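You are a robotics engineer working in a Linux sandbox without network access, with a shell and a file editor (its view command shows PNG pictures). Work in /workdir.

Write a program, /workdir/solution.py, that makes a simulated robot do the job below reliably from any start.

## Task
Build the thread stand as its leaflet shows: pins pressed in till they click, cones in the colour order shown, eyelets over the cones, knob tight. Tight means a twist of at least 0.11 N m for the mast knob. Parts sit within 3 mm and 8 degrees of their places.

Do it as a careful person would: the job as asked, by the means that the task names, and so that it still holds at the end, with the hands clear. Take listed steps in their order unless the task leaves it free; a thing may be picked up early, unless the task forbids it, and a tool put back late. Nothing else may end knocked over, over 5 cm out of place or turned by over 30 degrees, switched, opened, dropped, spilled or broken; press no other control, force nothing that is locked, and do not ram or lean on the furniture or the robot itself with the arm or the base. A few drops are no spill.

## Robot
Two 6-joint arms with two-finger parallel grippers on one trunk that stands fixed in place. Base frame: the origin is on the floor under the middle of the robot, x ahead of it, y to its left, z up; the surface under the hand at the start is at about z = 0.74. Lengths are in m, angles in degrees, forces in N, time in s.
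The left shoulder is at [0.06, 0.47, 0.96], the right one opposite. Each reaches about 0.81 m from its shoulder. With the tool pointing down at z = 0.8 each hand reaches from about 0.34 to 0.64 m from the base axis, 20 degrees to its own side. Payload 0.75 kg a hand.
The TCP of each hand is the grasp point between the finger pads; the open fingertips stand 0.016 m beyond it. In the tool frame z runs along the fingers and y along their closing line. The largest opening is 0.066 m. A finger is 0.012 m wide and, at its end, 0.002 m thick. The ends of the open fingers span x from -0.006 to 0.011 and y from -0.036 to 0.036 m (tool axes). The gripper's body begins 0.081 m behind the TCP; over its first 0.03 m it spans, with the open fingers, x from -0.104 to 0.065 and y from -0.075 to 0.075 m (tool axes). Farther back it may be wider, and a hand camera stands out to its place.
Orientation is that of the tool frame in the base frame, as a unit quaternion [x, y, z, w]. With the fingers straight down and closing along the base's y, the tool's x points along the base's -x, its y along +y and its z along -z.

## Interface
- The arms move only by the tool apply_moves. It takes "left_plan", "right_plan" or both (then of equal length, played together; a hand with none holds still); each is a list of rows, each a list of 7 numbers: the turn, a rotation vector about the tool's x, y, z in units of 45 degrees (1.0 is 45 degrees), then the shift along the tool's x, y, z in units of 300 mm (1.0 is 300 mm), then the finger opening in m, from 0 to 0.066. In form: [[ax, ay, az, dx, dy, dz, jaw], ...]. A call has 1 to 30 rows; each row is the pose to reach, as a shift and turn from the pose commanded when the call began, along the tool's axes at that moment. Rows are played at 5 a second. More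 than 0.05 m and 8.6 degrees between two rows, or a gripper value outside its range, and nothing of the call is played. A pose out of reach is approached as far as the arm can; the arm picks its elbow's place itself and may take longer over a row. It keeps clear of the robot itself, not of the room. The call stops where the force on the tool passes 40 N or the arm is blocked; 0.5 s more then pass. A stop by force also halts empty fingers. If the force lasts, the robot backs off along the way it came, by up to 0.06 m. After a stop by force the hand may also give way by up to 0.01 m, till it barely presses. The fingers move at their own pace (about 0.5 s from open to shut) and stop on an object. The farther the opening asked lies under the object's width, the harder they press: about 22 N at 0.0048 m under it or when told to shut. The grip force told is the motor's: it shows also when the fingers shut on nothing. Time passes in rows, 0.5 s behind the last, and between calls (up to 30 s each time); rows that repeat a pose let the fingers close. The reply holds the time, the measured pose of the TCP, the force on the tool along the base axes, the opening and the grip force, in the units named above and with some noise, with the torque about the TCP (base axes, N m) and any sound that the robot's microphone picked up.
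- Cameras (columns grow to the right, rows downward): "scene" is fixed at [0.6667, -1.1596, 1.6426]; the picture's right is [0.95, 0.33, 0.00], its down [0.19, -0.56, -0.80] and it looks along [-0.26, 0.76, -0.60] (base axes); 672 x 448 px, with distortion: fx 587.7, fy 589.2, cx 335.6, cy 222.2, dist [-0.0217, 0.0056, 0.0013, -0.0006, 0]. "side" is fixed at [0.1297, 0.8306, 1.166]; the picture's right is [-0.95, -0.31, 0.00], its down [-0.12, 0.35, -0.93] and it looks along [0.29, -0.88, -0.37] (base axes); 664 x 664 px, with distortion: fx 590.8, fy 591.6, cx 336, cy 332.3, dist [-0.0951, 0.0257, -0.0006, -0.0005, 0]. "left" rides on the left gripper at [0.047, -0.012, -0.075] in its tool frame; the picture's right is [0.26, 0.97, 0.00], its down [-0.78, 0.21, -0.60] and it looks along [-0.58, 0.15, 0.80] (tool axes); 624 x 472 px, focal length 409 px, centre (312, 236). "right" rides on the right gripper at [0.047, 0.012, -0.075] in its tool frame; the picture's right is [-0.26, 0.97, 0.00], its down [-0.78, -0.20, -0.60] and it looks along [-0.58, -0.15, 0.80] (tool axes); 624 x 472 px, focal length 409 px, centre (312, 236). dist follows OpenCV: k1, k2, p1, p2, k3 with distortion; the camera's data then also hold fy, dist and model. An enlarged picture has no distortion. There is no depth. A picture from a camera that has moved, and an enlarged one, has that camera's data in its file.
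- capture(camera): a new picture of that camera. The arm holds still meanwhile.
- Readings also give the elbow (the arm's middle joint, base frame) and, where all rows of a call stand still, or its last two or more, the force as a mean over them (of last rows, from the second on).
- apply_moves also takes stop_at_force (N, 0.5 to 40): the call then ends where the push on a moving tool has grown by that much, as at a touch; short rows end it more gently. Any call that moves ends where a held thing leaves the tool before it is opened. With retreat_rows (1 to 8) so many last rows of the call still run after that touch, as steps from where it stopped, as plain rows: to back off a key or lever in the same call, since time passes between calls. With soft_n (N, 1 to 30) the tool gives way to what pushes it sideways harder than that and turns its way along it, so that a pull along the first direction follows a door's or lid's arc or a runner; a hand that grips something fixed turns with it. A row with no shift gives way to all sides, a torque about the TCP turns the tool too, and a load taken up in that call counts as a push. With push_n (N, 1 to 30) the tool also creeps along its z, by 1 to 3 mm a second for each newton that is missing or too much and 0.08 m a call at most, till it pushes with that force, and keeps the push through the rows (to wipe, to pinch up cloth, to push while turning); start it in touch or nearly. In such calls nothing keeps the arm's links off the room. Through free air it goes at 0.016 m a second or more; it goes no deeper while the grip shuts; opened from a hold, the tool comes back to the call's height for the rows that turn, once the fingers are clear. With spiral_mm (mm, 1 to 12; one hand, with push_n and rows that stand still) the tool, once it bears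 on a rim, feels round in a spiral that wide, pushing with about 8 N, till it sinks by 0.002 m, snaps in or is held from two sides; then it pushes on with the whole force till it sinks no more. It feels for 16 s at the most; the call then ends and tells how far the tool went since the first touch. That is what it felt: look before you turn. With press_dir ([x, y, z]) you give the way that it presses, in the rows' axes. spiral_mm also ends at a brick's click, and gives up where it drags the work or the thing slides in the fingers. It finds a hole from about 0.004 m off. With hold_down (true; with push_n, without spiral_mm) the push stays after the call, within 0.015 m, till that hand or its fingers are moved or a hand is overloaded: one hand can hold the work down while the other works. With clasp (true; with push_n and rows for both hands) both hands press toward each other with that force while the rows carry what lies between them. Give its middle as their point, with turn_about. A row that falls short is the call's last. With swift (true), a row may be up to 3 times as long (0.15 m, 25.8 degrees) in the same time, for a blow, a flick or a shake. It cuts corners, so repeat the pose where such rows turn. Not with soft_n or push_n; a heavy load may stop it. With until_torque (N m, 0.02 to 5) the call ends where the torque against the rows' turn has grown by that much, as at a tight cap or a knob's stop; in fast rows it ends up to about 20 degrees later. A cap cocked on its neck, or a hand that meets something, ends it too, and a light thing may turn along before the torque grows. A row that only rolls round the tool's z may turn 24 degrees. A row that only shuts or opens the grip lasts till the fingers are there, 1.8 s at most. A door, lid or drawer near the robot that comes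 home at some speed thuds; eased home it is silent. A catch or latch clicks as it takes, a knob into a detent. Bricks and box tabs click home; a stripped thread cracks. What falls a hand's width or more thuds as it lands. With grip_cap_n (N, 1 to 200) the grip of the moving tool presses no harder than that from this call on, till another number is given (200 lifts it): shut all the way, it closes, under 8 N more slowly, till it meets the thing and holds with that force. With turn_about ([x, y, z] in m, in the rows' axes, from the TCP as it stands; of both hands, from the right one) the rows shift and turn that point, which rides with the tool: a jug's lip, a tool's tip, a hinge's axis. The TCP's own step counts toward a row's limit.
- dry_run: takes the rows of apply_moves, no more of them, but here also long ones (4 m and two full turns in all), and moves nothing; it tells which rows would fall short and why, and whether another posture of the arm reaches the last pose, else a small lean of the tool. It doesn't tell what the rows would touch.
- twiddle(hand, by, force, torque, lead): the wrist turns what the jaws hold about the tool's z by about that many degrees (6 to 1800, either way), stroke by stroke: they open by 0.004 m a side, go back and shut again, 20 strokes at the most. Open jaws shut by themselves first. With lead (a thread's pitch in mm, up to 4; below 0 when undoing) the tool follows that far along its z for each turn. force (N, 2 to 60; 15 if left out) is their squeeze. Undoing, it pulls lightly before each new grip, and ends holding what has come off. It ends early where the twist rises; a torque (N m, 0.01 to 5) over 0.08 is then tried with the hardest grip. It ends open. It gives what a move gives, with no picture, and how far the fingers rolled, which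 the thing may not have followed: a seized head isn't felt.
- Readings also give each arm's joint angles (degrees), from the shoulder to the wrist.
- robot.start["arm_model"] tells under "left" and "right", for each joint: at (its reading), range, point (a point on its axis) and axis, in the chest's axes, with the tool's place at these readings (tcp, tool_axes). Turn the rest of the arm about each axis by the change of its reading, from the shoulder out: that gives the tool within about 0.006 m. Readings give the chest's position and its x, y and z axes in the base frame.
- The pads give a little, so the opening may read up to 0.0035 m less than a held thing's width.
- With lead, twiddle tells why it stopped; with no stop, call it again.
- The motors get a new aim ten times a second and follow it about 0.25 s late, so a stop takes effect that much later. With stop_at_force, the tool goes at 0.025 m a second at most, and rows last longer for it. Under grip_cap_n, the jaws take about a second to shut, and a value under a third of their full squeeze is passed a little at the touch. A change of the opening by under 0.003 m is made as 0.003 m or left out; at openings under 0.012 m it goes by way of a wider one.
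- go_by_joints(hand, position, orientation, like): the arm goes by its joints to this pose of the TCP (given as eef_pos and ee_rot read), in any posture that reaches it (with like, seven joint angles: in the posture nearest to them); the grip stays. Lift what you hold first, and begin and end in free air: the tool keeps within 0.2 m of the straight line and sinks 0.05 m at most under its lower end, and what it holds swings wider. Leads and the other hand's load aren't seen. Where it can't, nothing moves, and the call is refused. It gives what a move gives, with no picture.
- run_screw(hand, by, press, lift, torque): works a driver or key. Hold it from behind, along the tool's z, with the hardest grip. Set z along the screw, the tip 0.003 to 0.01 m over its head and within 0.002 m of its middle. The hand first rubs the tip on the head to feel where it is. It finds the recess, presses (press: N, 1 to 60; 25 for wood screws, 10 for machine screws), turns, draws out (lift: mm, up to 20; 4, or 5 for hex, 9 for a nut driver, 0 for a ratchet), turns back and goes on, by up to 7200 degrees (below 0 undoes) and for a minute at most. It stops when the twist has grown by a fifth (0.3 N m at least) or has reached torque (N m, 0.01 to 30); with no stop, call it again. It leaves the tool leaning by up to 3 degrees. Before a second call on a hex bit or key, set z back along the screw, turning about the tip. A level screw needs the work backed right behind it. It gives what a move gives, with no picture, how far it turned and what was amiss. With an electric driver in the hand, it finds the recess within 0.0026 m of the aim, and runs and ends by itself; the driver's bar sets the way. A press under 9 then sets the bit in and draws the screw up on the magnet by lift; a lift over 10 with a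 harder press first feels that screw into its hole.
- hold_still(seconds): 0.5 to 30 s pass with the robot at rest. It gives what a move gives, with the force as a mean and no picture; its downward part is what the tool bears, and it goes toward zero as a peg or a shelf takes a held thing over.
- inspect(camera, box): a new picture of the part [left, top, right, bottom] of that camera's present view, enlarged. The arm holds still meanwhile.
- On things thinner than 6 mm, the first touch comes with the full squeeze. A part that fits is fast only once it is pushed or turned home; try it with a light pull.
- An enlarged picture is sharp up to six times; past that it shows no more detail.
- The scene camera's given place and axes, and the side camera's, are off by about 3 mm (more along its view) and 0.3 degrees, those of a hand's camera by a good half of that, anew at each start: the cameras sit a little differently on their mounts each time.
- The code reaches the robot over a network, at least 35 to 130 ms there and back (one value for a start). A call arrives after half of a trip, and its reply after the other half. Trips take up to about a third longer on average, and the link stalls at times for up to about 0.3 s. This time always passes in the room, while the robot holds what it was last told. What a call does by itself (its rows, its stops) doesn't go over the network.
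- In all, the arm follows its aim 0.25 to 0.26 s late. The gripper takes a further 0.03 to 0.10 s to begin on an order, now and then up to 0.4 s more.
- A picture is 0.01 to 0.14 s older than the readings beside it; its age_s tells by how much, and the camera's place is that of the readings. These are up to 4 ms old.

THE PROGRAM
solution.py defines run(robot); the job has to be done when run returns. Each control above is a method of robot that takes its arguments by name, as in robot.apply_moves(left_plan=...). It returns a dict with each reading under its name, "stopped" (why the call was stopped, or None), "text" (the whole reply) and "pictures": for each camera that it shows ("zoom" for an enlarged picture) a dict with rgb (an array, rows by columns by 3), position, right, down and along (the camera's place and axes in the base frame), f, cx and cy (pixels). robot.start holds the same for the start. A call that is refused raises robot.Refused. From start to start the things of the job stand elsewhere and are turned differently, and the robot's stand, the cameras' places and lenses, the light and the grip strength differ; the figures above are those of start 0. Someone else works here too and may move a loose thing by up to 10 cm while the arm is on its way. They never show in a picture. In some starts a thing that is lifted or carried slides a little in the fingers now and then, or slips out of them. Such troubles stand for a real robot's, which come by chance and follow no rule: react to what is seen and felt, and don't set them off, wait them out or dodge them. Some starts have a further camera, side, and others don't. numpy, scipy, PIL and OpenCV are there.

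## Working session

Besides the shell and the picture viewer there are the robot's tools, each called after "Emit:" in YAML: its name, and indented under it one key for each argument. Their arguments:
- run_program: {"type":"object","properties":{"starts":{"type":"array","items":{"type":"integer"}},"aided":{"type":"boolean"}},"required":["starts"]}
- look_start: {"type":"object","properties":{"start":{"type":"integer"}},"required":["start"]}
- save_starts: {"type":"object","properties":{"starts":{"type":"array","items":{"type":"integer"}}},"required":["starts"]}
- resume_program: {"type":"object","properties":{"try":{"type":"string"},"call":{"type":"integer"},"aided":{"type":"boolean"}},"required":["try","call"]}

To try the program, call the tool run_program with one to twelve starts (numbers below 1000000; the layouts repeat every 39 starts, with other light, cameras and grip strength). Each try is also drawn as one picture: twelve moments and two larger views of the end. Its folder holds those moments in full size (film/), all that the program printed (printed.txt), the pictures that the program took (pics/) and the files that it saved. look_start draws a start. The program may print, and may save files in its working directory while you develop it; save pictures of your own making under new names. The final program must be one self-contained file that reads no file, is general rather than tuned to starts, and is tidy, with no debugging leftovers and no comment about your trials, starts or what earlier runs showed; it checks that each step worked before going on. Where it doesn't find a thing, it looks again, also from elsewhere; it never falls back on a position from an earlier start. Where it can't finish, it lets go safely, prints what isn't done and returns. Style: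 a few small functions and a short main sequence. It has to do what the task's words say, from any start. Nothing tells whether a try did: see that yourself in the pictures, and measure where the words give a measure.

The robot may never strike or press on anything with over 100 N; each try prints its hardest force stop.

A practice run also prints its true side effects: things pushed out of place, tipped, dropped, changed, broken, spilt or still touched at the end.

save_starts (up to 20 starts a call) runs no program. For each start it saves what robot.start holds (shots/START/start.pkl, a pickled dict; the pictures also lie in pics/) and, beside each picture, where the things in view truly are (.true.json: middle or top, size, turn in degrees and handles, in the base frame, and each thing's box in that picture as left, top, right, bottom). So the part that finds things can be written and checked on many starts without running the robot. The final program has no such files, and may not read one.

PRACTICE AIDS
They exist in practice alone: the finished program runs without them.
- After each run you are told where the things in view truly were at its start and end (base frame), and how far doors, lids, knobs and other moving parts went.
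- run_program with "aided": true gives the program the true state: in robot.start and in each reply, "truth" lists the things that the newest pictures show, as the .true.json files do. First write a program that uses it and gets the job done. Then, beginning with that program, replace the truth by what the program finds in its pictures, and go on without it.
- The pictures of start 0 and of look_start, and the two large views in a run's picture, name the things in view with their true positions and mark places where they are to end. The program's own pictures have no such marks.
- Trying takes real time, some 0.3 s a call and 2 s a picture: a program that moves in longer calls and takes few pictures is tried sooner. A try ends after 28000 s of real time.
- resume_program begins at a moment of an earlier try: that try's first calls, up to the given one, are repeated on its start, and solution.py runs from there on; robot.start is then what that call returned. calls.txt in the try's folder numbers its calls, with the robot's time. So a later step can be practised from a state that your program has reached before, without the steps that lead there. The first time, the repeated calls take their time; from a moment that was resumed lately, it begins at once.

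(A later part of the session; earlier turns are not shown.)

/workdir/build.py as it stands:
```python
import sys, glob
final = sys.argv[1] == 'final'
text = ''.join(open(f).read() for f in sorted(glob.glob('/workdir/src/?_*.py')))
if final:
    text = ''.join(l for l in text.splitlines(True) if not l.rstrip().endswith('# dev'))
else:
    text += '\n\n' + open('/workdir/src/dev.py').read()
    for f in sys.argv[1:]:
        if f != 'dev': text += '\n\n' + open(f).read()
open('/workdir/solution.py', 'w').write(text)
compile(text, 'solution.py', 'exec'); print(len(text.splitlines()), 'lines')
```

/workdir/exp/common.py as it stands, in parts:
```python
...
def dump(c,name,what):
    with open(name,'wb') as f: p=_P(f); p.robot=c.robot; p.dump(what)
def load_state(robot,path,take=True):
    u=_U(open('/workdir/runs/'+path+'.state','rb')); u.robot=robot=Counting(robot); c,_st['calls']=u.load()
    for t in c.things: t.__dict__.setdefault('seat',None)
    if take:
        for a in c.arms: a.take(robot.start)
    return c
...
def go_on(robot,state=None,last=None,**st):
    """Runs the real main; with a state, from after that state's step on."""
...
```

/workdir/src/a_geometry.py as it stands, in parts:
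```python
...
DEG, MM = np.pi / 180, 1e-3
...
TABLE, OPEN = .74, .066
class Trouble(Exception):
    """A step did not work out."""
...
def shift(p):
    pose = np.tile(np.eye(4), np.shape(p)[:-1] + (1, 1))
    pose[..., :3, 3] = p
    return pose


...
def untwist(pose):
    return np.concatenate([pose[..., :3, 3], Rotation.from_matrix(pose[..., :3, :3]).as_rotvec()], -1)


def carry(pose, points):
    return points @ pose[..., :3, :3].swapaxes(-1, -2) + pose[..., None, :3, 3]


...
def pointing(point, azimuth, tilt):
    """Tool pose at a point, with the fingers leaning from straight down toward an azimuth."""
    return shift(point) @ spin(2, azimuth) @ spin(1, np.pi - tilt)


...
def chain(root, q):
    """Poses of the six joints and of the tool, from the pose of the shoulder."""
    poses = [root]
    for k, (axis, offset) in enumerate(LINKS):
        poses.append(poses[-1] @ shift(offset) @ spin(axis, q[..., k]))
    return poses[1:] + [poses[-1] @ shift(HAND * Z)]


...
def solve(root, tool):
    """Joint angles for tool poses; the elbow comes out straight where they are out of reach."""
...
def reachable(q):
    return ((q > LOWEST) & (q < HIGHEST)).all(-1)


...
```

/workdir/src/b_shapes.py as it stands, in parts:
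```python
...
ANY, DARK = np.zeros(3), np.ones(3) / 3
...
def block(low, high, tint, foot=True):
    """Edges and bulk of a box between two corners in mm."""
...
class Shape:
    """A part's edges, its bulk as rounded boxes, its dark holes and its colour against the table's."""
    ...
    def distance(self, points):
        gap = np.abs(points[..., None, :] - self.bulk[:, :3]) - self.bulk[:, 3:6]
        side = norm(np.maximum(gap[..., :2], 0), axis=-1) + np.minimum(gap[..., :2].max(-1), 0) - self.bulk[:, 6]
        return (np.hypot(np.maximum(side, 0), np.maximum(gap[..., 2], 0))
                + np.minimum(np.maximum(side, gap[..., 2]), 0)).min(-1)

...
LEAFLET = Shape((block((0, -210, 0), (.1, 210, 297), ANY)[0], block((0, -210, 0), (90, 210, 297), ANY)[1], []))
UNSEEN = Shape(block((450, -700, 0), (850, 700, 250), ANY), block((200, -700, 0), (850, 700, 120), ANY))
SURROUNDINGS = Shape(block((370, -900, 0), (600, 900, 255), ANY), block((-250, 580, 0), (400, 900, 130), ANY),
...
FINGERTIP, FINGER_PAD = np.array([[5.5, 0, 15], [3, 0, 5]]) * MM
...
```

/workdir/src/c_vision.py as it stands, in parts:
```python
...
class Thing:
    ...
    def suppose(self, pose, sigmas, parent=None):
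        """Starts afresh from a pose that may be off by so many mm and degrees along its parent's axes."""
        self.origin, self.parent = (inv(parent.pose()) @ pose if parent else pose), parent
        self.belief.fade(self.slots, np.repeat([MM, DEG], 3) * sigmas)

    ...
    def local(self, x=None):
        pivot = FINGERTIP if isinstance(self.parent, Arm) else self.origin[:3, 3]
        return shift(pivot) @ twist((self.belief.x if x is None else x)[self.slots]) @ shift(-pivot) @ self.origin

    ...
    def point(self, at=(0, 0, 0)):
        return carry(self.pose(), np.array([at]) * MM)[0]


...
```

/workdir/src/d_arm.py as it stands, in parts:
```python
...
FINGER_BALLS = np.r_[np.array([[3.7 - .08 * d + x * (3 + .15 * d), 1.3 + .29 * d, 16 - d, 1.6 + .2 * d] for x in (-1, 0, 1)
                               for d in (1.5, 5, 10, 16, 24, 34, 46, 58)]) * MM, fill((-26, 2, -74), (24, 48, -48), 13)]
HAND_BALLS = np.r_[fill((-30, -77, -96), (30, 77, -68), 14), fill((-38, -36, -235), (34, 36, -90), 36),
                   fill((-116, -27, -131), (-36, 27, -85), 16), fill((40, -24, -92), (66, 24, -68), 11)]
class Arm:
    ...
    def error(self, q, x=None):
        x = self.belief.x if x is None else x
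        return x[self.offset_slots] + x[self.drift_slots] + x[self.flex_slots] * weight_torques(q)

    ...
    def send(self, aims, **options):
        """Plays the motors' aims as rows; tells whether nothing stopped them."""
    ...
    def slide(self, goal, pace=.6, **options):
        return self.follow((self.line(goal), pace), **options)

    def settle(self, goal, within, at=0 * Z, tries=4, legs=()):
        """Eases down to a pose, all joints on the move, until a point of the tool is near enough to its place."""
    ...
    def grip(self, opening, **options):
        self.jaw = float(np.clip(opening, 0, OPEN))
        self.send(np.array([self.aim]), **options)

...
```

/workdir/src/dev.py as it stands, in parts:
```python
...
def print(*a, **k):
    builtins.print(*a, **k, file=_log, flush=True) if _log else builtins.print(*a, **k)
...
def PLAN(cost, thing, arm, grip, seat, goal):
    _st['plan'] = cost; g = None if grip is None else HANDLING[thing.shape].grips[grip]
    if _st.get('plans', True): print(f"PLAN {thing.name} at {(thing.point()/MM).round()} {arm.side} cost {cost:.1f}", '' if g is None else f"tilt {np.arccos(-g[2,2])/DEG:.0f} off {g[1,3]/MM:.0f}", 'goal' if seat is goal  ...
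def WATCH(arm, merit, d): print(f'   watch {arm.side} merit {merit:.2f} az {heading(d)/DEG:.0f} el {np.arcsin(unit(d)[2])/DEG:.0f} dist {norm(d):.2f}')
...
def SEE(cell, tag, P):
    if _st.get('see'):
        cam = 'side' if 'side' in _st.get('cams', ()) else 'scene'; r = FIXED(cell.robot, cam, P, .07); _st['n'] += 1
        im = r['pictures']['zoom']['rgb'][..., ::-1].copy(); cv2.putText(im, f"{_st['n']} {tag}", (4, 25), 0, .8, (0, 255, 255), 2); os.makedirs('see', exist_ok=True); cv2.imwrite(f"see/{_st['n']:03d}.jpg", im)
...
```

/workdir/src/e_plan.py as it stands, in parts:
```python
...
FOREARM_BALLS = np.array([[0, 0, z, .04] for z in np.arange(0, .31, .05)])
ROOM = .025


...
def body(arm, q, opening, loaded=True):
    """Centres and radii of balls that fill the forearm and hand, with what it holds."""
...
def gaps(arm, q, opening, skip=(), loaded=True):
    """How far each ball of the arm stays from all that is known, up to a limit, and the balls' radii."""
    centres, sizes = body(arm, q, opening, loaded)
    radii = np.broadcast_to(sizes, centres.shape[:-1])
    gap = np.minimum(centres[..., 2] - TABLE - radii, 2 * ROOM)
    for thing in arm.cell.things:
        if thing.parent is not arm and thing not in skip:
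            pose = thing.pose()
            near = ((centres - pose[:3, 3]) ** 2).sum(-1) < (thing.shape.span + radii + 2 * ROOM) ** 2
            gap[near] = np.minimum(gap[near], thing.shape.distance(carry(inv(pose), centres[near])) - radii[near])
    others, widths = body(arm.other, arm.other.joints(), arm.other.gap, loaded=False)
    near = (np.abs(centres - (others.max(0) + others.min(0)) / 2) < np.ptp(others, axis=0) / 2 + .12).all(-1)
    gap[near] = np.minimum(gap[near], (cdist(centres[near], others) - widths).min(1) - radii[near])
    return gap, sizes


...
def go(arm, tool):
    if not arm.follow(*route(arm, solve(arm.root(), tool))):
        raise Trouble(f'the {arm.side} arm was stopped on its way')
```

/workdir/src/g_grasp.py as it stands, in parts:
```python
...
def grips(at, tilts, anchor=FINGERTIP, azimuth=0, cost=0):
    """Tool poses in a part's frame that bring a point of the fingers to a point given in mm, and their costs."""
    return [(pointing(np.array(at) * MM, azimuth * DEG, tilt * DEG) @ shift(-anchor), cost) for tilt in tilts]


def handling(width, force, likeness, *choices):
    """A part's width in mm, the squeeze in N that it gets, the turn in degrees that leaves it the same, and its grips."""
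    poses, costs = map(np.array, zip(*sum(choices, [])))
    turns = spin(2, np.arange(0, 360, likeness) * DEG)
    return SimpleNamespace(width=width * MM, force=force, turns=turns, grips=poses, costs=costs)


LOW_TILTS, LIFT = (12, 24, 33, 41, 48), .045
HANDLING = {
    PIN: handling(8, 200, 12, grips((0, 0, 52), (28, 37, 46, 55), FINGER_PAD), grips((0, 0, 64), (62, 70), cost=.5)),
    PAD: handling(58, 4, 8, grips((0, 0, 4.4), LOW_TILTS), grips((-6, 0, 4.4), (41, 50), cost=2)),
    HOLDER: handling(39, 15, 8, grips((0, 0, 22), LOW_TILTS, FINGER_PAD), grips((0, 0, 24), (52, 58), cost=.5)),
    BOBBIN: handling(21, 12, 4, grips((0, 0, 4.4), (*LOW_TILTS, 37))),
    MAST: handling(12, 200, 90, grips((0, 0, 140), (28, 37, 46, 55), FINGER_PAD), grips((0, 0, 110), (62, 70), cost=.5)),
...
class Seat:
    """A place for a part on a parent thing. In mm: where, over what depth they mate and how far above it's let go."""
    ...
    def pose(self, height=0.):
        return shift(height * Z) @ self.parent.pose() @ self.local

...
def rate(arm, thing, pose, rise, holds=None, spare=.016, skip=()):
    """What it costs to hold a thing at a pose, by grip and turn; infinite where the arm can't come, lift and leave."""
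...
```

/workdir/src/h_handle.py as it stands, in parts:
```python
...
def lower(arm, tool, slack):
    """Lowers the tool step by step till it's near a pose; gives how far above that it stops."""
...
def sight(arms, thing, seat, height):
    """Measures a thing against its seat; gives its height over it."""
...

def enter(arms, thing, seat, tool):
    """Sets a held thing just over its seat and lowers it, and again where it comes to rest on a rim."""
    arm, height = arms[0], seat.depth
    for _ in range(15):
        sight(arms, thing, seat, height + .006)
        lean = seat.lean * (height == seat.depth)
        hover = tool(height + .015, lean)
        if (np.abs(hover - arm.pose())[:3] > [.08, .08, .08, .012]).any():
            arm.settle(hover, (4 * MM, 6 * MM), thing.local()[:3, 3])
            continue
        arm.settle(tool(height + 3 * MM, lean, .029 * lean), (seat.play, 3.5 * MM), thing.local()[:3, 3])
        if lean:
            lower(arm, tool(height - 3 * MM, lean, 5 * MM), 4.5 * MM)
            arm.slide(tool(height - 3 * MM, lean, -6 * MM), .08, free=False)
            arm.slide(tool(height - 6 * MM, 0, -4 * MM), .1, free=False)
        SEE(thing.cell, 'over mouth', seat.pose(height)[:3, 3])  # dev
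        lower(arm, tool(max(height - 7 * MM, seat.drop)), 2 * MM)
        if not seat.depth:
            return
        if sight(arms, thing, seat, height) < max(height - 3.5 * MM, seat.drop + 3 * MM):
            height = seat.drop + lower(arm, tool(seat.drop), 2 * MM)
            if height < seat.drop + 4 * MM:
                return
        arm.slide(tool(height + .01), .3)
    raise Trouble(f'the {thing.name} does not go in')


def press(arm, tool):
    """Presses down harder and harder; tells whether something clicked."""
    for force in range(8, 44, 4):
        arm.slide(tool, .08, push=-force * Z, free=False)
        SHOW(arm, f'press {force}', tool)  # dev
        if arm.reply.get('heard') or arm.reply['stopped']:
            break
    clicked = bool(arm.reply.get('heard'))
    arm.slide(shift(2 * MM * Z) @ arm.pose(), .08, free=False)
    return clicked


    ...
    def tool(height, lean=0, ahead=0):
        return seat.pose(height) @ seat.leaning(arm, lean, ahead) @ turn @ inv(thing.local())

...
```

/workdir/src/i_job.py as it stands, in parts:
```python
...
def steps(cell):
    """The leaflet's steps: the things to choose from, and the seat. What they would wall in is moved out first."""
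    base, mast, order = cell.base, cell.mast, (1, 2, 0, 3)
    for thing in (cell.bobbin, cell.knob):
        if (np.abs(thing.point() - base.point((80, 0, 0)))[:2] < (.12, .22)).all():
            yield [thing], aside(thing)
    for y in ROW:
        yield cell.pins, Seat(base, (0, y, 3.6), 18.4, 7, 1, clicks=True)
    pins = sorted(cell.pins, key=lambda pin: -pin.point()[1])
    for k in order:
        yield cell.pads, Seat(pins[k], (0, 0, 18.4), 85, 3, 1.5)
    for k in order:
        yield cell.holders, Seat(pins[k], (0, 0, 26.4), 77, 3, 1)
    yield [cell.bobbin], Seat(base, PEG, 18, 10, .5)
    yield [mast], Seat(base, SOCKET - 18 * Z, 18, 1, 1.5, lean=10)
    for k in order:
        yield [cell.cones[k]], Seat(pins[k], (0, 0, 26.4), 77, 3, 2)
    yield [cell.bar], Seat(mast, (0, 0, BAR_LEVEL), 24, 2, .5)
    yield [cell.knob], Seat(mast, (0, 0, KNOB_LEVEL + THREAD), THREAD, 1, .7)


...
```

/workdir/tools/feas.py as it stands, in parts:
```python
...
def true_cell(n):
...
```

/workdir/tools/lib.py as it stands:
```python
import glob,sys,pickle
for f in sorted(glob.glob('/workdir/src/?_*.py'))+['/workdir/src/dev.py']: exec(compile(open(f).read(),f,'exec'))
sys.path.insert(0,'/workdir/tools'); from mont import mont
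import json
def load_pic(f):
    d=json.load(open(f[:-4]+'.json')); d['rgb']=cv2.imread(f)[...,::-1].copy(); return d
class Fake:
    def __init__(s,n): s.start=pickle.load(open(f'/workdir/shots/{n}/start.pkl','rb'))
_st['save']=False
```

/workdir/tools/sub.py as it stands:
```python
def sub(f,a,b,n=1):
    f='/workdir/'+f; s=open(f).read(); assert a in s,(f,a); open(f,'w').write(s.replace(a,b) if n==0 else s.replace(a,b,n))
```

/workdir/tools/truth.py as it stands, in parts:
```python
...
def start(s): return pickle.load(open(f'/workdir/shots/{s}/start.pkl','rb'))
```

View /workdir/start0/pics/000_scene.png

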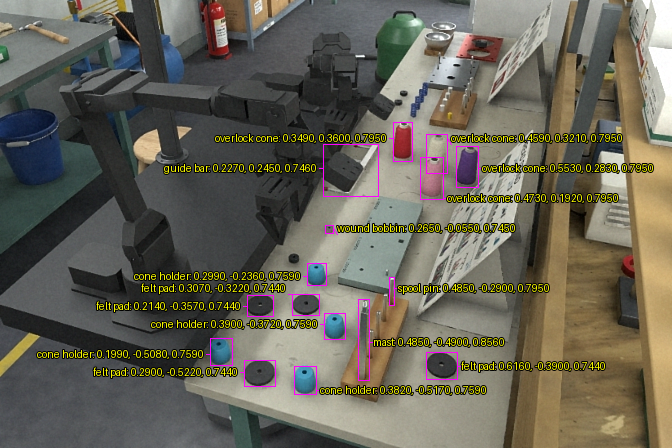

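```bash
cd /workdir && cat runs/040_start0/log.txt | cut -c1-160; grep -v "  fit" runs/037_start7/log.txt | sed -n 1,45p | sed -E 's/ +/ /g; s/ M \[[^]]*\]//' | cut -c1-150; python - <<'EOF'
import pickle
for n in (0,7,2,3,19):
    s=pickle.load(open(f'/workdir/shots/{n}/start.pkl','rb')); print(n,s['chest position'],s['chest axes'], [k for k in s if k not in ('pictures',)][:0])
EOF
```

```text
left aim-read [-2.3  0.5  4.4]
left 0.213 0 -72 z 0.84 row 2 (row 2: the arm would meet the robot's body; short by 0.006 m and 
left 0.213 0.1 -68 z 0.84 row 2 (row 2: the arm would meet the robot's body; short by 0.006 m and 
left 0.213 0.2 -60 z 0.84 row 2 (row 2: the arm would meet the robot's body; short by 0.005 m and 
left 0.213 0.3 -48 z 0.83 row 2 (row 2: the arm would meet the robot's body; short by 0.005 m and 
left 0.213 0.36 -36 z 0.815 row 2 (row 2: the arm would meet the robot's body; short by 0.006 m and 
left 0.213 0.42 -18 z 0.775 row 2 (row 2: the arm would meet the robot's body; short by 0.011 m and 
left 0.213 0.5 11 z 0.78 row 2 (row 2: the arm would meet the robot's body; short by 0.005 m and 
left 0.17 0 -77 z 0.85 row 2 (row 2: the arm would meet the robot's body; short by 0.006 m and 
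left 0.17 0.3 -57 z 0.85 row 2 (row 2: the arm would meet the robot's body; short by 0.006 m and 
left 0.17 0.36 -45 z 0.85 row 2 (row 2: the arm would meet the robot's body; short by 0.007 m and 
left 0.17 0.42 -24 z 0.88 row 2 (row 2: the arm would meet the robot's body; short by 0.012 m and 
left 0.235 0 -70 z 0.805 row 2 (row 2: the arm would meet the robot's body; short by 0.005 m and 
left 0.235 0.3 -44 z 0.725 
left 0.235 0.36 -32 z 0.725 
right aim-read [-2.3 -1.3  3.9]
right 0.213 0 -72 z 0.795  row 2 (row 2: the arm would meet the robot's body; short by 0.008 m and
right 0.213 0.2 -60 z 0.805  row 2 (row 2: the arm would meet the robot's body; short by 0.006 m and
right 0.213 0.3 -48 z 0.765  row 2 (row 2: the arm would meet the robot's body; short by 0.005 m and
right 0.213 0.36 -36 z 0.76  row 2 (row 2: the arm would meet the robot's body; short by 0.006 m and
right 0.213 0.42 -18 z 0.785  row 2 (row 2: the arm would meet the robot's body; short by 0.006 m and
Colour order: pink cone, red cone, cream cone, purple cone
STATE s0 call 37
STEP 1 bobbin cpu 52 wall 232
PLAN bobbin at [514. -97. 740.] right cost 0.3 tilt 12 off 0 goal [-180. -120. 0.]
84.6 r settle p [516. -95.5 772.5] err [0.7 0.6 0.4] [ 0.3 -0. -0.2] F [2.7 0.2 1.4] gap 0.0369 0.0 
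86.0 r lower 0.1 p [513.9 -97.2 759.6] err [-1.4 -1.1 0.1] [-0.3 -0.1 0.2] F [-0.2 -0.5 2.8] gap 0.0369 0.1 
87.5 r gripped p [513.5 -96.9 759. ] F [-0.3 -0.78 2.4 ] gap 0.0203 11.4 
 where bobbin [13.6 3.6 20.9] lean [0. 0.2] yaw -35.2 sd [0.31 0.31 0.34] own [-1.9 -0.4 -0.8 -0.4 -0.8 0.1]
95.0 r settle p [227.7 -82.4 779.4] err [13.3 3.5 17.4] [-0.2 0. 4.8] F [ 3. 5.1 -1.9] gap 0.0203 11.1 
95.8 r settle p [227.6 -82.4 779.4] err [13.2 3.5 17.4] [-0.2 0. 4.8] F [ 3.5 4.8 -2.8] gap 0.0203 11.1 
96.7 r settle p [225.7 -83.5 781.3] err [11.3 2.4 19.2] [-0.3 0.4 3.7] F [ 2.2 4.2 -2.2] gap 0.0203 11.4 
98.1 r settle p [225.6 -83.3 783.3] err [11.2 2.6 21.2] [0.1 0.4 2.4] F [ 3.6 4.3 -2.3] gap 0.0203 11.3 
100.0 r lower 30.4 p [225.1 -82.3 789.5] err [10.7 3.6 30.4] [0.7 0.4 1.7] F [2.5 4.4 0.4] gap 0.0203 11.3 
101.8 r lower 36.7 p [222.6 -82.6 795.7] err [ 8.2 3.3 36.7] [0.6 0.3 1.8] F [1.5 3.6 0.3] gap 0.0203 11.2 
103.4 r lower 41.7 p [222.8 -83.2 800.7] err [ 8.4 2.7 41.7] [0.5 0.5 1.9] F [ 2.2 4.1 -0.4] gap 0.0203 11.1 
 where bobbin [4. 7.7 0.1] lean [-0. 0.] yaw -0.1 sd [0.81 0.92 0.22] own [ 4. 7.7 0.1 -0. -0. -0.1]
STATE s1 call 59
STEP 2 pin cpu 54 wall 289
PLAN pin at [ 452. -223. 744.] right cost 1.3 tilt 46 off 0 goal [ 0. 129. 4.]
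120.9 r settle p [ 452.5 -221.5 815.2] err [ 1.2 -0.6 2.1] [ 0.3 0.2 -0.1] F [1.5 1.6 1.6] gap 0.0242 0.1 
122.1 r lower 4.0 p [ 452.6 -221.1 804.6] err [ 1.3 -0.3 4. ] [ 0.2 -0.3 -0.1] F [-1.6 -2.2 1.3] gap 0.0242 0.1 
123.0 r lower 1.2 p [ 451.8 -220.3 801.8] err [0.5 0.6 1.2] [ 0.1 -0.2 0.1] F [-2.8 -3.6 2.2] gap 0.0242 0.1 
124.0 r gripped p [ 451.8 -220.2 801.8] F [-2.32 -3.32 2.58] gap 0.0065 23.2 
 watch left merit 1.95 az 161 el 14 dist 0.27
 where pin [ 1. 1.7 31.3] lean [-0.2 0.4] yaw 72.2 sd [0.19 0.16 0.17] own [ 1.6 -0.5 0.2 -0.1 0.4 0. ]
141.5 r settle p [391.1 163.7 822.5] err [ 0.2 0.7 -1.6] [-0.1 -0.4 -0.1] F [0.3 1. 2.2] gap 0.0068 23.1 
142.7 r lower 5.5 p [391.6 164.7 819.6] err [0.6 1.7 5.5] [ 0.8 -0. 0.1] F [0. 1.5 4.4] gap 0.0068 22.9 
143.6 r lower 1.6 p [391.2 163.3 815.7] err [0.3 0.3 1.6] [ 0.5 0.3 -0.1] F [-2.3 -3.4 1.9] gap 0.0068 22.9 
 where pin [ 0.3 -0.4 12.7] lean [-0.1 -0.2] yaw 71.8 sd [0.18 0.15 0.23] own [ 2.5 -0.8 0.4 0.3 0.6 -0.2]
145.8 r lower 4.7 p [391.7 164.7 815. ] err [0.7 0.9 4.7] [0.5 0. 0.2] F [-6.4 -8.5 3.8] gap 0.0068 23.2 
146.8 r lower 3.8 p [392. 164.5 814.1] err [0.9 0.6 3.8] [0.5 0.1 0. ] F [1.9 2.6 4.3] gap 0.0068 22.5 
147.5 r lower -0.8 p [391.6 163.4 809.5] err [ 0.5 -0.4 -0.8] [ 0.3 0.2 -0.3] F [2.6 2.5 5.6] gap 0.0068 23.0 
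148.5 r press 8 p [392.1 165.3 807.5] err [1. 1.4 4.2] [ 0.3 -0.4 0.3] F [-6.7 -9.7 9. ] gap 0.0068 23.1 
149.5 r press 12 p [391.3 163.5 802.6] err [ 0.2 -0.4 -0.7] [ 0.3 0. -0.1] F [ 4.6 4.4 10.2] gap 0.0068 23.3 {'heard': 'snap'}
 where pin [-1. 0.2 -1.7] lean [-0.6 -0.8] yaw 0.2 sd [0.22 0.19 0.18] own [-1. 0.2 -1.7 0.8 -0.6 0.2]
STATE s2 call 94
STEP 3 pin cpu 62 wall 359
PLAN pin at [ 460. -273. 744.] right cost 0.5 tilt 28 off 0 goal [ 0. 43. 4.]
174.3 r settle p [ 460.4 -273.7 815. ] err [ 1.2 -2.4 1.4] [-0.2 -0.3 -0.2] F [ 0.9 -0.3 2. ] gap 0.0239 0.1 
176.1 r settle p [ 459.5 -271.4 813.4] err [ 0.3 -0.2 -0.1] [-0.2 0. 0.1] F [1.6 0.7 1.8] gap 0.0239 0.1 
177.2 r lower 0.8 p [ 459. -271.4 801.9] err [-0.2 -0.1 0.8] [-0. 0.1 0.2] F [2.2 1. 2.3] gap 0.0239 0.1 
178.2 r gripped p [ 458.9 -271.7 801.1] F [1.1 0.87 2.82] gap 0.0065 23.0 
 watch left merit 1.83 az 149 el 16 dist 0.27
 where pin [-0.2 2.4 34.5] lean [0.6 0.9] yaw 60.2 sd [0.17 0.15 0.15] own [-1.1 -0.6 0.7 -0.1 1.3 -0.1]
193.8 r settle p [392.8 78.4 823.9] err [1.3 1.1 1. ] [ 0.3 -0.1 0.4] F [1.1 0.9 1.1] gap 0.0065 23.1 
0 [-0.0, 0.0001, 0.9599] [[1.0, 0.0, 0.0], [0.0, 1.0, 0.0], [0.0, 0.0, 1.0]] []
7 [-0.0, 0.0, 0.9601] [[1.0, 0.0, 0.0], [0.0, 1.0, 0.0], [0.0, 0.0, 1.0]] []
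2 [0.0, 0.0001, 0.9599] [[1.0, 0.0, 0.0], [0.0, 1.0, 0.0], [0.0, 0.0, 1.0]] []
3 [-0.0001, 0.0001, 0.96] [[1.0, 0.0, 0.0], [0.0, 1.0, 0.0], [0.0, 0.0, 1.0]] []
19 [-0.0001, 0.0001, 0.9598] [[1.0, 0.0, 0.0], [0.0, 1.0, 0.0], [0.0, 0.0, 1.0]] []
```

```bash
cd /workdir && cat tools/truth.py | head -40; cat tools/feas.py; cat > exp/r.py <<'EOF'
def run(robot):
    c=load_state(robot,'037_start0/s4'); robot=c.robot; rng=np.random.default_rng(1); out=[]
    arm=c.arms[1]; print('jaws',[a.gap for a in c.arms])
    go(arm,pointing(np.array([.3,-.35,.98]),0,0))
    for jaw,count in ((.066,36),(.036,20),(.02,10)):
      arm.grip(jaw); arm.send(np.array([arm.aim]*3)); here=chain(arm.read_root,arm.aim)[-1]
      for k in range(count):
        while 1:
            y=rng.uniform(-.55,-.05); z=rng.choice([.762,.77,.785,.8,.83]); az=rng.uniform(-150,150); tilt=rng.uniform(-30,35)
            if reachable(solve(arm.read_root,np.array([pointing(np.array([x,y,z]),az*DEG,tilt*DEG) for x in (.18,.28)]))).all(): break
        lo,hi=.16,.288; txt=''
        for _ in range(6):
            x=(lo+hi)/2
            goal=pointing(np.array([x,y,z]),az*DEG,tilt*DEG); st=untwist(inv(here)@np.array([shift([.03,0,.12])@goal,goal]))
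            r=robot.dry_run(**{arm.side+'_plan':np.c_[st[:,3:]/(45*DEG),st[:,:3]/.3,[jaw,jaw]].tolist()})
            if 'every row' in r['text']: hi=x
            else: lo=x; txt=r['text']
        out.append((jaw,(hi+lo)/2,y,z,az,tilt,txt))
    pickle.dump(out,open('probe.pkl','wb'))
EOF
python build.py exp/common.py exp/r.py
```

```text
import json, glob, pickle
def things(s):
    out={}
    for f in sorted(glob.glob(f'/workdir/shots/{s}/pics/*.true.json')):
        for t in json.load(open(f))['things']:
            out[(t['name'],tuple(t['centre']))]=t
    return list(out.values())
def start(s): return pickle.load(open(f'/workdir/shots/{s}/start.pkl','rb'))
exec(open('/workdir/tools/off.py').read())
import json
_st['verbose']=False
PLATE={int(k):v for k,v in json.load(open('/workdir/tools/plates.json')).items()}
def true_cell(n):
    c=Cell(Fake(n)); T=true_things(n); by=lambda s:[t for t in T if t['name']==s]
    bx,by_=PLATE[n]; c.base.suppose(shift([bx,by_,TABLE]),0); c.rest.shape=SURROUNDINGS; c.rest.suppose(c.base.pose(),0)
    c.leaflet.suppose(c.base.pose()@shift([.15,.02,.005])@spin(1,30*DEG),0)
    at=lambda t:shift([*t['centre'][:2],TABLE])
    for g,s in((c.pads,'felt pad'),(c.holders,'cone holder'),(c.cones,'overlock cone'),([c.bobbin],'wound bobbin')):
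        for k,t in zip(g,by(s)): k.suppose(at(t),0)
    t=by('guide bar')[0]; c.bar.suppose(at(t)@spin(2,(t['yaw']+90)*DEG)@shift(.0289*X),0)
    t=by('mast')[0]; c.rack.suppose(at(t)@spin(2,(t['yaw']+90)*DEG)@shift(.1*Y),0); c.mast.suppose(c.rack.pose()@shift([0,-.1,.004]),0,c.rack)
    for k,p in enumerate(c.pins): p.suppose(c.rack.pose()@shift([0,.1-.05*k,.004]),0,c.rack)
    r=np.random.default_rng(n)
    while True:
        p=c.base.point((r.uniform(-200,-80),r.uniform(-330,200),0))
        if c.vacant(p[None])>.035: break
    c.knob.suppose(shift(p),0)
    for a in c.arms: a.reading=solve(a.root(),outlook(a,*OUTLOOKS[-1]))
    return c
_st['plans']=False
def bring(c,things,seat,out):
    things=[t for t in things if not t.placed]
    for hop in range(4):
        try: t,arm,g,s=plan(things,seat)
        except Trouble:
            t=things[0]; why=[int(np.isfinite(rate(a,t,t.pose(),.045)).any()) for a in c.arms]+[int(np.isfinite(rate_seat(a,t,seat)).any()) for a in c.arms]
            out.append(f'**{t.name.split()[-1]}{why}{((t.point()-c.base.point())[:2]/MM).round()}**'); t.suppose(seat.pose(),0,seat.parent); t.placed=True; return t
        if t in things: things=[t]
        cost=_st['plan']
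        t.suppose(s.pose(),0,s.parent); tilt=np.arccos(-HANDLING[t.shape].grips[g][2,2])/DEG
        out.append(f"{t.name.split()[-1][:3]}:{arm.side[0]}{tilt:.0f}/{cost:.1f}{'' if s is seat else '>'}{'*'*int(cost>(4 if s is seat else 8))}")
        if s is seat: t.placed=seat.depth>0; return t
    out.append('**LOOP**'); t.suppose(seat.pose(),0,seat.parent); t.placed=True; return t
def whole(n):
    c=true_cell(n); out=[]; t0=time.process_time()
    for things,seat in steps(c): bring(c,things,seat,out)
    arm,tools=sweep(c.knob)
    print(n,PLATE[n],' '.join(o for o in out if ALL or '*' in o),sum('>' in o for o in out),'relays',arm.side,4*len(tools),f'{time.process_time()-t0:.0f}s',flush=True)
ALL=False
if __name__=='__main__':
    ALL=len(sys.argv)<6
    for n in map(int,sys.argv[1:]): whole(n)
1598 lines
```

Emit:
resume_program:
  try: "runs/037_start0"
  call: 208
  aided: true

```text
start 0: the program ran to its end; ended at 395 s after 403 calls; force stops 0; side effects: none; picture: runs/041_start0/film.png
truly, at the start (base frame, m): felt pad middle [0.307, -0.322, 0.744], turned 17.0 degrees; cone holder middle [0.382, -0.517, 0.759], turned -79.0 degrees; overlock cone middle [0.473, 0.192, 0.795], turned 179.0 degrees; felt pad middle [0.616, -0.39, 0.744], turned -58.0 degrees; cone holder middle [0.39, -0.372, 0.759], turned 148.0 degrees; overlock cone middle [0.349, 0.36, 0.795], turned -179.0 degrees; felt pad middle [0.29, -0.522, 0.744], turned 129.0 degrees; cone holder middle [0.199, -0.508, 0.759], turned -165.0 degrees; overlock cone middle [0.459, 0.321, 0.795], turned 19.0 degrees; felt pad middle [0.214, -0.357, 0.744], turned 101.0 degrees; cone holder middle [0.299, -0.236, 0.759], turned 6.0 degrees; overlock cone middle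 [0.553, 0.283, 0.795], turned -136.0 degrees; mast middle [0.485, -0.49, 0.856], turned -90.0 degrees; guide bar middle [0.227, 0.245, 0.746], turned -91.0 degrees; wound bobbin middle [0.265, -0.055, 0.745], turned -123.0 degrees; spool pin middle [0.485, -0.29, 0.795], turned -90.0 degrees
truly, at the end (base frame, m): felt pad middle [0.307, -0.322, 0.744], turned 17.0 degrees; cone holder middle [0.382, -0.517, 0.759], turned -79.0 degrees; overlock cone middle [0.473, 0.192, 0.795], turned 179.0 degrees; felt pad middle [0.616, -0.39, 0.744], turned -58.0 degrees; cone holder middle [0.39, -0.372, 0.759], turned 148.0 degrees; overlock cone middle [0.349, 0.36, 0.795], turned -179.0 degrees; felt pad middle [0.29, -0.522, 0.744], turned 129.0 degrees; cone holder middle [0.199, -0.508, 0.759], turned -165.0 degrees; overlock cone middle [0.459, 0.321, 0.795], turned 19.0 degrees; felt pad middle [0.214, -0.357, 0.744], turned 101.0 degrees; cone holder middle [0.299, -0.236, 0.759], turned 6.0 degrees; overlock cone middle [0.553, 0.283, 0.795], turned -136.0 degrees; mast middle [0.484, -0.49, 0.856], turned -89.0 degrees; guide bar middle [0.227, 0.245, 0.746], turned -91.0 degrees; wound bobbin middle [0.265, -0.055, 0.745], turned -123.0 degrees; spool pin middle [0.392, 0.064, 0.795], turned 36.0 degrees
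```

```bash
cd /workdir && cat runs/041_start0/log.txt; cat > tools/an41.py <<'EOF'
exec(open('/workdir/tools/off.py').read())
from scipy.optimize import least_squares
D=pickle.load(open('/workdir/runs/041_start0/probe.pkl','rb'))
print(set(d[6][28:75].split(';')[0] for d in D), len(D))
D=[d for d in D if 'body' in d[6]]
def balls(d):
    jaw,x,y,z,az,tilt,_=d
    fingers=[(FINGER_BALLS+[0,jaw/2,0,0])*[1,s,1,1] for s in(-1,1)]; h=np.concatenate([HAND_BALLS,*fingers])
    return carry(pointing(np.array([x,y,z]),az*DEG,tilt*DEG),h[:,:3]),h[:,3],h
B=[balls(d) for d in D]
def dist(p,P,R): 
    a,b=P[:,0]-p[0],P[:,2]-p[1]; return np.hypot(np.maximum(a,0),np.maximum(b,0))+np.minimum(np.maximum(a,b),0)-R
def res(p): return np.array([dist(p,P,R).min()-p[2] for P,R,_ in B])/MM
r=least_squares(res,[.16,.833,.01],loss='soft_l1',x_scale=.01,diff_step=1e-3); print(r.x,res(r.x).std())
for d,e,(P,R,h) in zip(D,res(r.x),B): print(np.round(d[:6],3),round(e,1),(h[dist(r.x,P,R).argmin()]/MM).round())
L={}
for n in range(39):
    for t in true_things(n):
        if t['centre'][0]<.262: L.setdefault(t['name'],[]).append((n,int(t['centre'][0]*1000),int(t['centre'][1]*1000)))
for k,v in L.items(): print(k,sorted(v,key=lambda a:a[1]))
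EOF
python tools/an41.py 2>&1 | sed -E 's/ +/ /g'
```

```text
jaws [0.0659, 0.0137]
{' row 1, 2 (row 1: joint 6 at its end (1 is at t', " row 2 (row 2: the arm would meet the robot's b"} 66
[0.158 0.842 0.011] 6.647902260889191
[ 0.066 0.233 -0.394 0.83 -23.002 23.801] 12.9 [ 11. -51. -42. 13.]
[ 0.066 0.251 -0.281 0.785 -51.08 21.248] -4.5 [ 16. -63. -82. 14.]
[ 0.066 0.253 -0.448 0.785 -71.306 18.774] -3.3 [ 11. -68. -61. 13.]
[ 0.066 0.207 -0.188 0.785 12.368 -12.002] 10.6 [ 55. 13. -79. 11.]
[ 0.066 0.195 -0.47 0.77 4.821 -22.469] 4.4 [ 55. 13. -79. 11.]
[ 0.066 0.223 -0.238 0.83 83.005 9.845] 0.2 [ 10. 48. -30. 11.]
[ 0.066 0.213 -0.091 0.785 8.577 -0.143] -0.4 [ 55. 13. -79. 11.]
[ 0.066 0.219 -0.254 0.83 101.964 3.117] -2.0 [ -7. 44. -18. 8.]
[ 0.066 0.239 -0.295 0.77 75.909 -20.385] -6.5 [ 11. 68. -61. 13.]
[ 0.066 0.251 -0.14 0.762 86.129 -17.545] 1.5 [ 11. 68. -61. 13.]
[ 0.066 0.237 -0.149 0.8 -92.603 -24.699] -12.1 [-13. -68. -61. 13.]
[ 0.066 0.235 -0.122 0.8 112.961 0.674] -3.1 [-13. 68. -61. 13.]
[ 0.066 0.235 -0.19 0.785 -65.437 -16.011] -6.0 [ 11. -68. -61. 13.]
[ 0.066 0.223 -0.23 0.83 91.516 32.639] -2.5 [ 10. 48. -30. 11.]
[ 0.066 0.217 -0.09 0.83 115.656 12.923] -0.4 [ -7. 44. -18. 8.]
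[ 0.066 0.223 -0.427 0.83 80.555 -16.241] 2.5 [ 9. 44. -18. 8.]
[ 0.066 0.255 -0.134 0.77 97.646 -19.307] 1.1 [-13. 68. -61. 13.]
[ 0.066 0.259 -0.362 0.762 -54.979 14.937] 3.2 [ 16. -63. -82. 14.]
[ 0.066 0.237 -0.36 0.762 46.16 -1.97 ] -0.7 [ 16. 63. -82. 14.]
[ 0.066 0.249 -0.116 0.8 39.641 22.668] -0.4 [ 11. 68. -61. 13.]
[ 0.066 0.223 -0.379 0.83 -91.111 34.749] -3.0 [ 10. -48. -30. 11.]
[ 0.066 0.233 -0.428 0.785 -72.94 -25.243] -9.3 [ 11. -68. -61. 13.]
[ 0.066 0.219 -0.421 0.83 59.368 -21.636] 3.8 [ 9. 44. -18. 8.]
[ 0.066 0.229 -0.362 0.8 -23.724 13.224] -0.2 [ 55. -13. -79. 11.]
[ 0.066 0.237 -0.322 0.77 101.905 17.221] -10.6 [-13. 68. -61. 13.]
[ 0.066 0.215 -0.367 0.785 -15.481 -6.1 ] 6.3 [ 55. -13. -79. 11.]
[ 0.066 0.239 -0.495 0.762 -64.858 -9.581] -5.1 [ 11. -68. -61. 13.]
[ 0.066 0.255 -0.163 0.762 77.781 8.804] 2.0 [ 11. 68. -61. 13.]
[ 0.066 0.235 -0.091 0.8 56.889 2.523] -2.2 [ 11. 68. -61. 13.]
[ 0.066 0.249 -0.511 0.762 -86.151 -21.375] -0.3 [ 11. -68. -61. 13.]
[ 0.066 0.237 -0.297 0.785 85.526 -10.825] -12.0 [ 11. 68. -61. 13.]
[ 0.066 0.253 -0.349 0.785 -61.43 25.055] -6.1 [ 16. -63. -82. 14.]
[ 0.066 0.229 -0.488 0.83 -93.653 -4.488] 6.2 [-10. -48. -30. 11.]
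[ 0.066 0.241 -0.434 0.8 102.368 -4.645] -2.6 [-13. 68. -61. 13.]
[ 0.066 0.249 -0.063 0.762 58.087 3.899] 0.9 [ 16. 63. -82. 14.]
[ 0.066 0.257 -0.396 0.8 -31.333 31.161] -6.0 [ 55. -13. -81. 11.]
[ 0.036 0.245 -0.449 0.762 77.492 -6.614] -0.9 [ 16. 63. -82. 14.]
[ 0.036 0.203 -0.229 0.83 -35.706 -5.203] 3.3 [ 9. -29. -18. 8.]
[ 0.036 0.231 -0.407 0.762 74.465 -1.219] -16.5 [ 16. 63. -82. 14.]
[ 0.036 0.213 -0.05 0.83 -71.356 25.188] -1.9 [ 10. -33. -30. 11.]
[ 0.036 0.223 -0.247 0.77 39.095 -6.425] -2.4 [ 16. 63. -82. 14.]
[ 0.036 0.217 -0.364 0.83 -111.714 -15.537] 4.2 [-10. -33. -30. 11.]
[ 0.036 0.241 -0.269 0.785 -33.669 21.458] -13.7 [ 55. -13. -81. 11.]
[ 0.036 0.231 -0.247 0.77 69.708 9.119] -18.0 [ 16. 63. -82. 14.]
[ 0.036 0.205 -0.406 0.83 84.828 -13.668] -0.6 [ 9. 29. -18. 8.]
[ 0.036 0.201 -0.285 0.83 33.474 -27.797] 7.8 [ 8. 26. -8. 6.]
[ 0.036 0.203 -0.457 0.77 21.169 -19.694] 4.4 [ 55. 13. -79. 11.]
[ 0.036 0.229 -0.478 0.8 -67.106 -21.281] 8.3 [ 11. -53. -61. 13.]
[ 0.036 0.235 -0.527 0.8 -97.549 -17.533] -0.6 [-13. -53. -61. 13.]
[ 0.036 0.205 -0.282 0.77 137.188 32.02 ] 1.5 [-16. 63. -82. 14.]
[ 0.036 0.217 -0.503 0.762 29.857 -13.076] 1.2 [ 55. 13. -79. 11.]
[ 0.036 0.215 -0.418 0.8 -120.685 18.161] 0.4 [-13. -53. -61. 13.]
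[ 0.036 0.203 -0.225 0.77 31.952 -27.787] 7.8 [ 16. 63. -82. 14.]
[ 0.036 0.221 -0.335 0.8 -103.096 -4.932] -5.4 [-13. -53. -61. 13.]
[ 0.036 0.245 -0.54 0.8 -125.443 -15.931] 0.8 [-100. -11. -101. 16.]
[ 0.02 0.257 -0.343 0.762 115.356 -9.417] 4.3 [-16. 63. -82. 14.]
[ 0.02 0.253 -0.539 0.785 97.867 -25.98 ] 2.1 [-16. 63. -82. 14.]
[ 0.02 0.243 -0.504 0.785 76.01 -8.039] 9.4 [ 16. 63. -82. 14.]
[ 0.02 0.205 -0.484 0.83 -33.981 -7.952] 10.9 [ 9. -21. -18. 8.]
[ 0.02 0.201 -0.317 0.83 39.526 10.065] 0.1 [ 10. 25. -30. 11.]
[ 0.02 0.251 -0.534 0.762 92.227 21.142] 5.5 [-16. 63. -82. 14.]
[ 0.02 0.231 -0.092 0.762 57.859 -19.357] 1.0 [ 16. 63. -82. 14.]
[ 0.02 0.205 -0.538 0.8 -130.331 32.69 ] 7.1 [-13. -45. -61. 13.]
[ 0.02 0.203 -0.227 0.83 -45.185 19.089] -3.1 [ 10. -25. -30. 11.]
[ 0.02 0.223 -0.517 0.83 -100.138 -11.986] 18.1 [-13. -28. -42. 13.]
cone holder [(0, 199, -508), (7, 229, -388), (7, 247, -300)]
felt pad [(0, 214, -357), (7, 239, 15), (14, 258, -161)]
guide bar [(0, 227, 245)]
```

```bash
cd /workdir && cat tools/sub.py && python - <<'EOF'
exec(open('tools/sub.py').read())
sub('src/b_shapes.py',"""UNSEEN = Shape(""","""PLATFORM = Shape(block((-400, -900, 0), (158, 900, 842), ANY))
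UNSEEN = Shape(""")
sub('src/e_plan.py',"""ROOM = .025
""","""ROOM, SELF_GUARD = .025, .018
""")
sub('src/e_plan.py',"""    gap = np.minimum(centres[..., 2] - TABLE - radii, 2 * ROOM)
""","""    as_read = body(arm, q - arm.error(q), opening, loaded)[0]
    gap = np.minimum(np.minimum(centres[..., 2] - TABLE, PLATFORM.distance(as_read) - SELF_GUARD) - radii, 2 * ROOM)
""")
sub('src/g_grasp.py',"PAD: handling(58, 4, 8,","PAD: handling(58, 5, 8,")
sub('src/i_job.py',"(0, 0, 18.4), 85, 3, 1.5)","(0, 0, 18.4), 85, 45, 1)")
sub('src/i_job.py',"yield cell.holders, Seat(pins[k], (0, 0, 26.4), 77, 3, 1)","yield cell.holders, Seat(pins[k], (0, 0, 26.4), 77, 30, 1)")
s=open('src/h_handle.py').read()
a=s.index('def enter('); b=s.index('def press(')
s=s[:a]+'''def enter(arms, thing, seat, tool):
    """Sets a held thing just over its seat and lowers it, and again, a little aside, where it rests on a rim."""
    arm, height, foot = arms[0], seat.depth, thing.local()[:3, 3]
    for attempt in range(10):
        sight(arms, thing, seat, height + .006)
        lean, aside = seat.lean * (height == seat.depth), shift(arm.cell.random.normal(0, .2 * MM * attempt, 3) * (X + Y))
        if (np.abs(tool(height + .015, lean) - arm.pose())[:3] > [.08, .08, .08, .012]).any():
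            arm.settle(tool(height + .015, lean), (4 * MM, 6 * MM), foot)
            continue
        arm.settle(aside @ tool(height + 3 * MM, lean, .029 * lean), (seat.play, 3.5 * MM), foot)
        if lean:
            lower(arm, aside @ tool(height - 3 * MM, lean, 5 * MM), 4.5 * MM)
            arm.slide(aside @ tool(height - 3 * MM, lean, -6 * MM), .08, free=False)
            arm.slide(aside @ tool(height - 6 * MM, 0, -4 * MM), .1, free=False)
        SEE(thing.cell, 'over mouth', seat.pose(height)[:3, 3])  # dev
        if lower(arm, aside @ tool(max(height - 8 * MM, seat.drop)), 2 * MM) < 6 * MM and not seat.depth:
            return
        if seat.depth and sight(arms, thing, seat, height) < max(height - 3.5 * MM, seat.drop + 3 * MM):
            height = seat.drop + lower(arm, tool(seat.drop), 2 * MM)
            if height < max(seat.drop + 4 * MM, seat.depth - .022):
                return
        arm.slide(tool(height + .01), .3)
    raise Trouble(f'the {thing.name} does not go in')


'''+s[b:]
s=s.replace("lean, aside = seat.lean","lean, nudge = seat.lean").replace("aside @ tool(","nudge @ tool(")
open('src/h_handle.py','w').write(s)
EOF
python build.py dev && (python tools/feas.py 0 7 > /tmp/f1.txt 2>&1 & python tools/feas.py 14 4 > /tmp/f2.txt 2>&1; wait); cat /tmp/f1.txt /tmp/f2.txt
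```

```text
def sub(f,a,b,n=1):
    f='/workdir/'+f; s=open(f).read(); assert a in s,(f,a); open(f,'w').write(s.replace(a,b) if n==0 else s.replace(a,b,n))
1515 lines
0 [0.392, -0.064] pin:r28/0.5 pin:r28/0.5 pin:r28/0.5 pin:r37/0.6 pad:r12/0.3 pad:r12/0.2 pad:r24/0.6 pad:r24/0.9 hol:r12/0.2 hol:r12/0.2 hol:r24/0.4 **holder[0, 0, 1, 1][-193. -444.]** bob:r12/0.2 mas:r28/0.6 con:l24/0.6 con:l41/1.0 con:l12/0.5 con:l12/3.7> con:r12/0.5 bar:l33/4.1* kno:r24/0.3 1 relays right 148 55s
7 [0.392, 0.035] bob:r12/0.3 pin:r46/1.3 pin:r28/0.5 pin:r28/0.5 pin:r37/0.6 pad:l12/0.2 pad:r12/0.2 pad:r41/1.4 pad:r12/0.3 hol:r24/0.5 hol:r12/0.3 hol:r41/1.8 hol:r12/0.5 bob:r12/0.2 mas:r37/0.8 con:l12/0.5 con:l24/0.7 con:l24/0.6 con:l33/0.8 bar:l24/1.1 kno:l33/0.3 0 relays left 136 54s
14 [0.442, 0.135] pin:l55/2.0 pin:r62/2.9 pin:r37/0.8 pin:r28/0.6 pad:l12/0.2 pad:r33/0.7 pad:l48/1.7 pad:r33/1.4 hol:r58/2.6 hol:r33/0.8 hol:r12/3.4> hol:l12/0.2 hol:r33/0.7 bob:l33/0.8 mas:r70/5.6> mas:l62/1.8 con:l12/0.5 con:l12/0.5 con:l12/0.5 con:l24/0.6 bar:l24/0.5 kno:l24/0.2 2 relays left 152 47s
4 [0.492, 0.085] pin:r37/4.1> pin:l28/0.5 pin:r55/2.3 pin:r37/0.8 pin:r28/0.6 pad:l12/0.2 pad:r33/0.6 pad:r12/3.4> pad:l12/0.2 pad:r24/0.3 hol:l33/0.7 hol:r33/0.6 hol:r12/3.3> hol:l12/0.2 hol:r24/0.4 bob:r41/1.6 mas:r62/5.7> mas:l62/1.8 con:l12/0.6 con:l24/0.7 con:l12/0.5 con:l41/1.0 bar:l41/1.2 kno:l33/0.4 4 relays left 116 62s
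```

```bash
cd /workdir && cat > /tmp/t.py <<'EOF'
import sys; sys.argv=['x']; __name__='m'
exec(open('/workdir/tools/feas.py').read())
c=true_cell(0); arm=c.arms[1]
h=min(c.holders,key=lambda t:t.point()[0]); p=c.pads[0]
for t in c.pads+c.holders:
    t.suppose(shift([2,2,2]),0)
for thing,at,anchor in ((h,(0,0,22),FINGER_PAD),(p,(0,0,4.4),FINGERTIP)):
  for x,y in((.199,-.508),(.199,-.4),(.199,-.3),(.2,-.1),(.21,-.45),(.21,0)):
    thing.suppose(shift([x,y,TABLE]),0); out=[]
    for tilt in (-40,-30,-20,-10,12,24,33,41,48):
        a=anchor if tilt>0 or thing is h else np.array([1.5,0,15])*MM
        r=rate(arm,thing,thing.pose(),.045,np.array([grips(at,(tilt,),a)[0][0]]))[0]; out.append(f'{tilt}:{r.min():.1f}@{r.argmin()*8}')
    print(thing.name,x,y,' '.join(out))
  thing.suppose(shift([2,2,2]),0)
EOF
python /tmp/t.py
```

```text
cone holder 0.199 -0.508 -40:0.2@352 -30:0.2@0 -20:inf@0 -10:inf@0 12:inf@0 24:inf@0 33:inf@0 41:inf@0 48:inf@0
cone holder 0.199 -0.4 -40:0.2@8 -30:0.2@0 -20:inf@0 -10:inf@0 12:inf@0 24:inf@0 33:inf@0 41:inf@0 48:inf@0
cone holder 0.199 -0.3 -40:0.2@8 -30:0.2@8 -20:inf@0 -10:inf@0 12:inf@0 24:0.7@176 33:0.9@168 41:1.3@160 48:inf@0
cone holder 0.2 -0.1 -40:inf@0 -30:0.2@8 -20:inf@0 -10:inf@0 12:inf@0 24:0.3@176 33:0.3@176 41:0.4@176 48:0.5@168
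cone holder 0.21 -0.45 -40:0.2@8 -30:0.2@8 -20:0.3@16 -10:inf@0 12:inf@0 24:inf@0 33:inf@0 41:inf@0 48:inf@0
cone holder 0.21 0 -40:0.6@320 -30:0.3@336 -20:0.3@344 -10:inf@0 12:0.3@176 24:0.3@168 33:0.3@160 41:0.4@160 48:0.5@152
felt pad 0.199 -0.508 -40:0.2@352 -30:0.2@352 -20:inf@0 -10:inf@0 12:inf@0 24:inf@0 33:inf@0 41:inf@0 48:inf@0
felt pad 0.199 -0.4 -40:0.2@8 -30:0.2@8 -20:inf@0 -10:inf@0 12:inf@0 24:inf@0 33:inf@0 41:inf@0 48:inf@0
felt pad 0.199 -0.3 -40:0.2@8 -30:0.2@8 -20:inf@0 -10:inf@0 12:inf@0 24:0.7@176 33:0.9@168 41:inf@0 48:inf@0
felt pad 0.2 -0.1 -40:inf@0 -30:0.2@8 -20:inf@0 -10:inf@0 12:inf@0 24:0.2@176 33:0.3@176 41:0.4@168 48:0.5@168
felt pad 0.21 -0.45 -40:0.2@8 -30:0.2@8 -20:0.3@8 -10:inf@0 12:inf@0 24:inf@0 33:inf@0 41:inf@0 48:inf@0
felt pad 0.21 0 -40:inf@0 -30:0.3@336 -20:0.3@344 -10:inf@0 12:inf@0 24:0.3@168 33:0.3@160 41:0.5@152 48:0.6@152
```

```bash
cd /workdir && python - <<'EOF'
exec(open('tools/sub.py').read())
sub('src/g_grasp.py',"""    return [(pointing(np.array(at) * MM, azimuth * DEG, tilt * DEG) @ shift(-anchor), cost) for tilt in tilts]
""","""    return [(pointing(np.array(at) * MM, azimuth * DEG, tilt * DEG) @ shift(4 * MM * X * (tilt < 0) - anchor),
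             cost + 3 * (tilt < 0)) for tilt in tilts]
""")
sub('src/g_grasp.py',"LOW_TILTS, LIFT = (12, 24, 33, 41, 48), .045","LOW_TILTS, LIFT = (12, 24, 33, 41, 48, -32), .045")
sub('tools/feas.py',"tilt=np.arccos(-HANDLING[t.shape].grips[g][2,2])/DEG","G=HANDLING[t.shape].grips[g]; tilt=np.arctan2(-G[2,0],-G[2,2])/DEG")
sub('src/dev.py',"np.arccos(-g[2,2])/DEG","np.arctan2(-g[2,0],-g[2,2])/DEG")
EOF
python build.py dev && (python tools/feas.py 0 > /tmp/f1.txt 2>&1 & python tools/feas.py 19 > /tmp/f2.txt 2>&1; wait); cat /tmp/f1.txt /tmp/f2.txt
cat > exp/r.py <<'EOF'
def run(robot):
    go_on(robot,'037_start0/s4',last=19)
EOF
python build.py exp/common.py exp/r.py
```

```text
1516 lines
0 [0.392, -0.064] pin:r28/0.5 pin:r28/0.5 pin:r28/0.5 pin:r37/0.6 pad:r12/0.3 pad:r12/0.2 pad:r24/0.6 pad:r24/0.9 hol:r12/0.2 hol:r12/0.2 hol:r24/0.4 hol:r-32/3.3 bob:r12/0.2 mas:r28/0.6 con:l24/0.6 con:l41/1.0 con:l12/0.5 con:l12/3.7> con:r12/0.5 bar:l33/4.1* kno:r24/0.3 1 relays right 148 49s
19 [0.442, 0.035] bob:r24/0.6 pin:r55/2.3 pin:r37/0.8 pin:r28/0.5 pin:r28/0.6 pad:r33/0.6 pad:r24/0.3 pad:r48/2.0 pad:r24/0.5 hol:l24/0.4 hol:r24/0.3 hol:r52/2.3 hol:r12/0.4 bob:r12/0.2 mas:r46/1.3 **cone[0, 0, 1, 1][247. 249.]** con:l24/0.7 con:l12/0.5 con:l41/1.0 bar:l33/1.2 kno:l33/0.3 0 relays left 120 61s
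1582 lines
```

```bash
cd /workdir && sed -i 's/last=19/last=12/' exp/r.py && python build.py exp/common.py exp/r.py
```

```text
1582 lines
```

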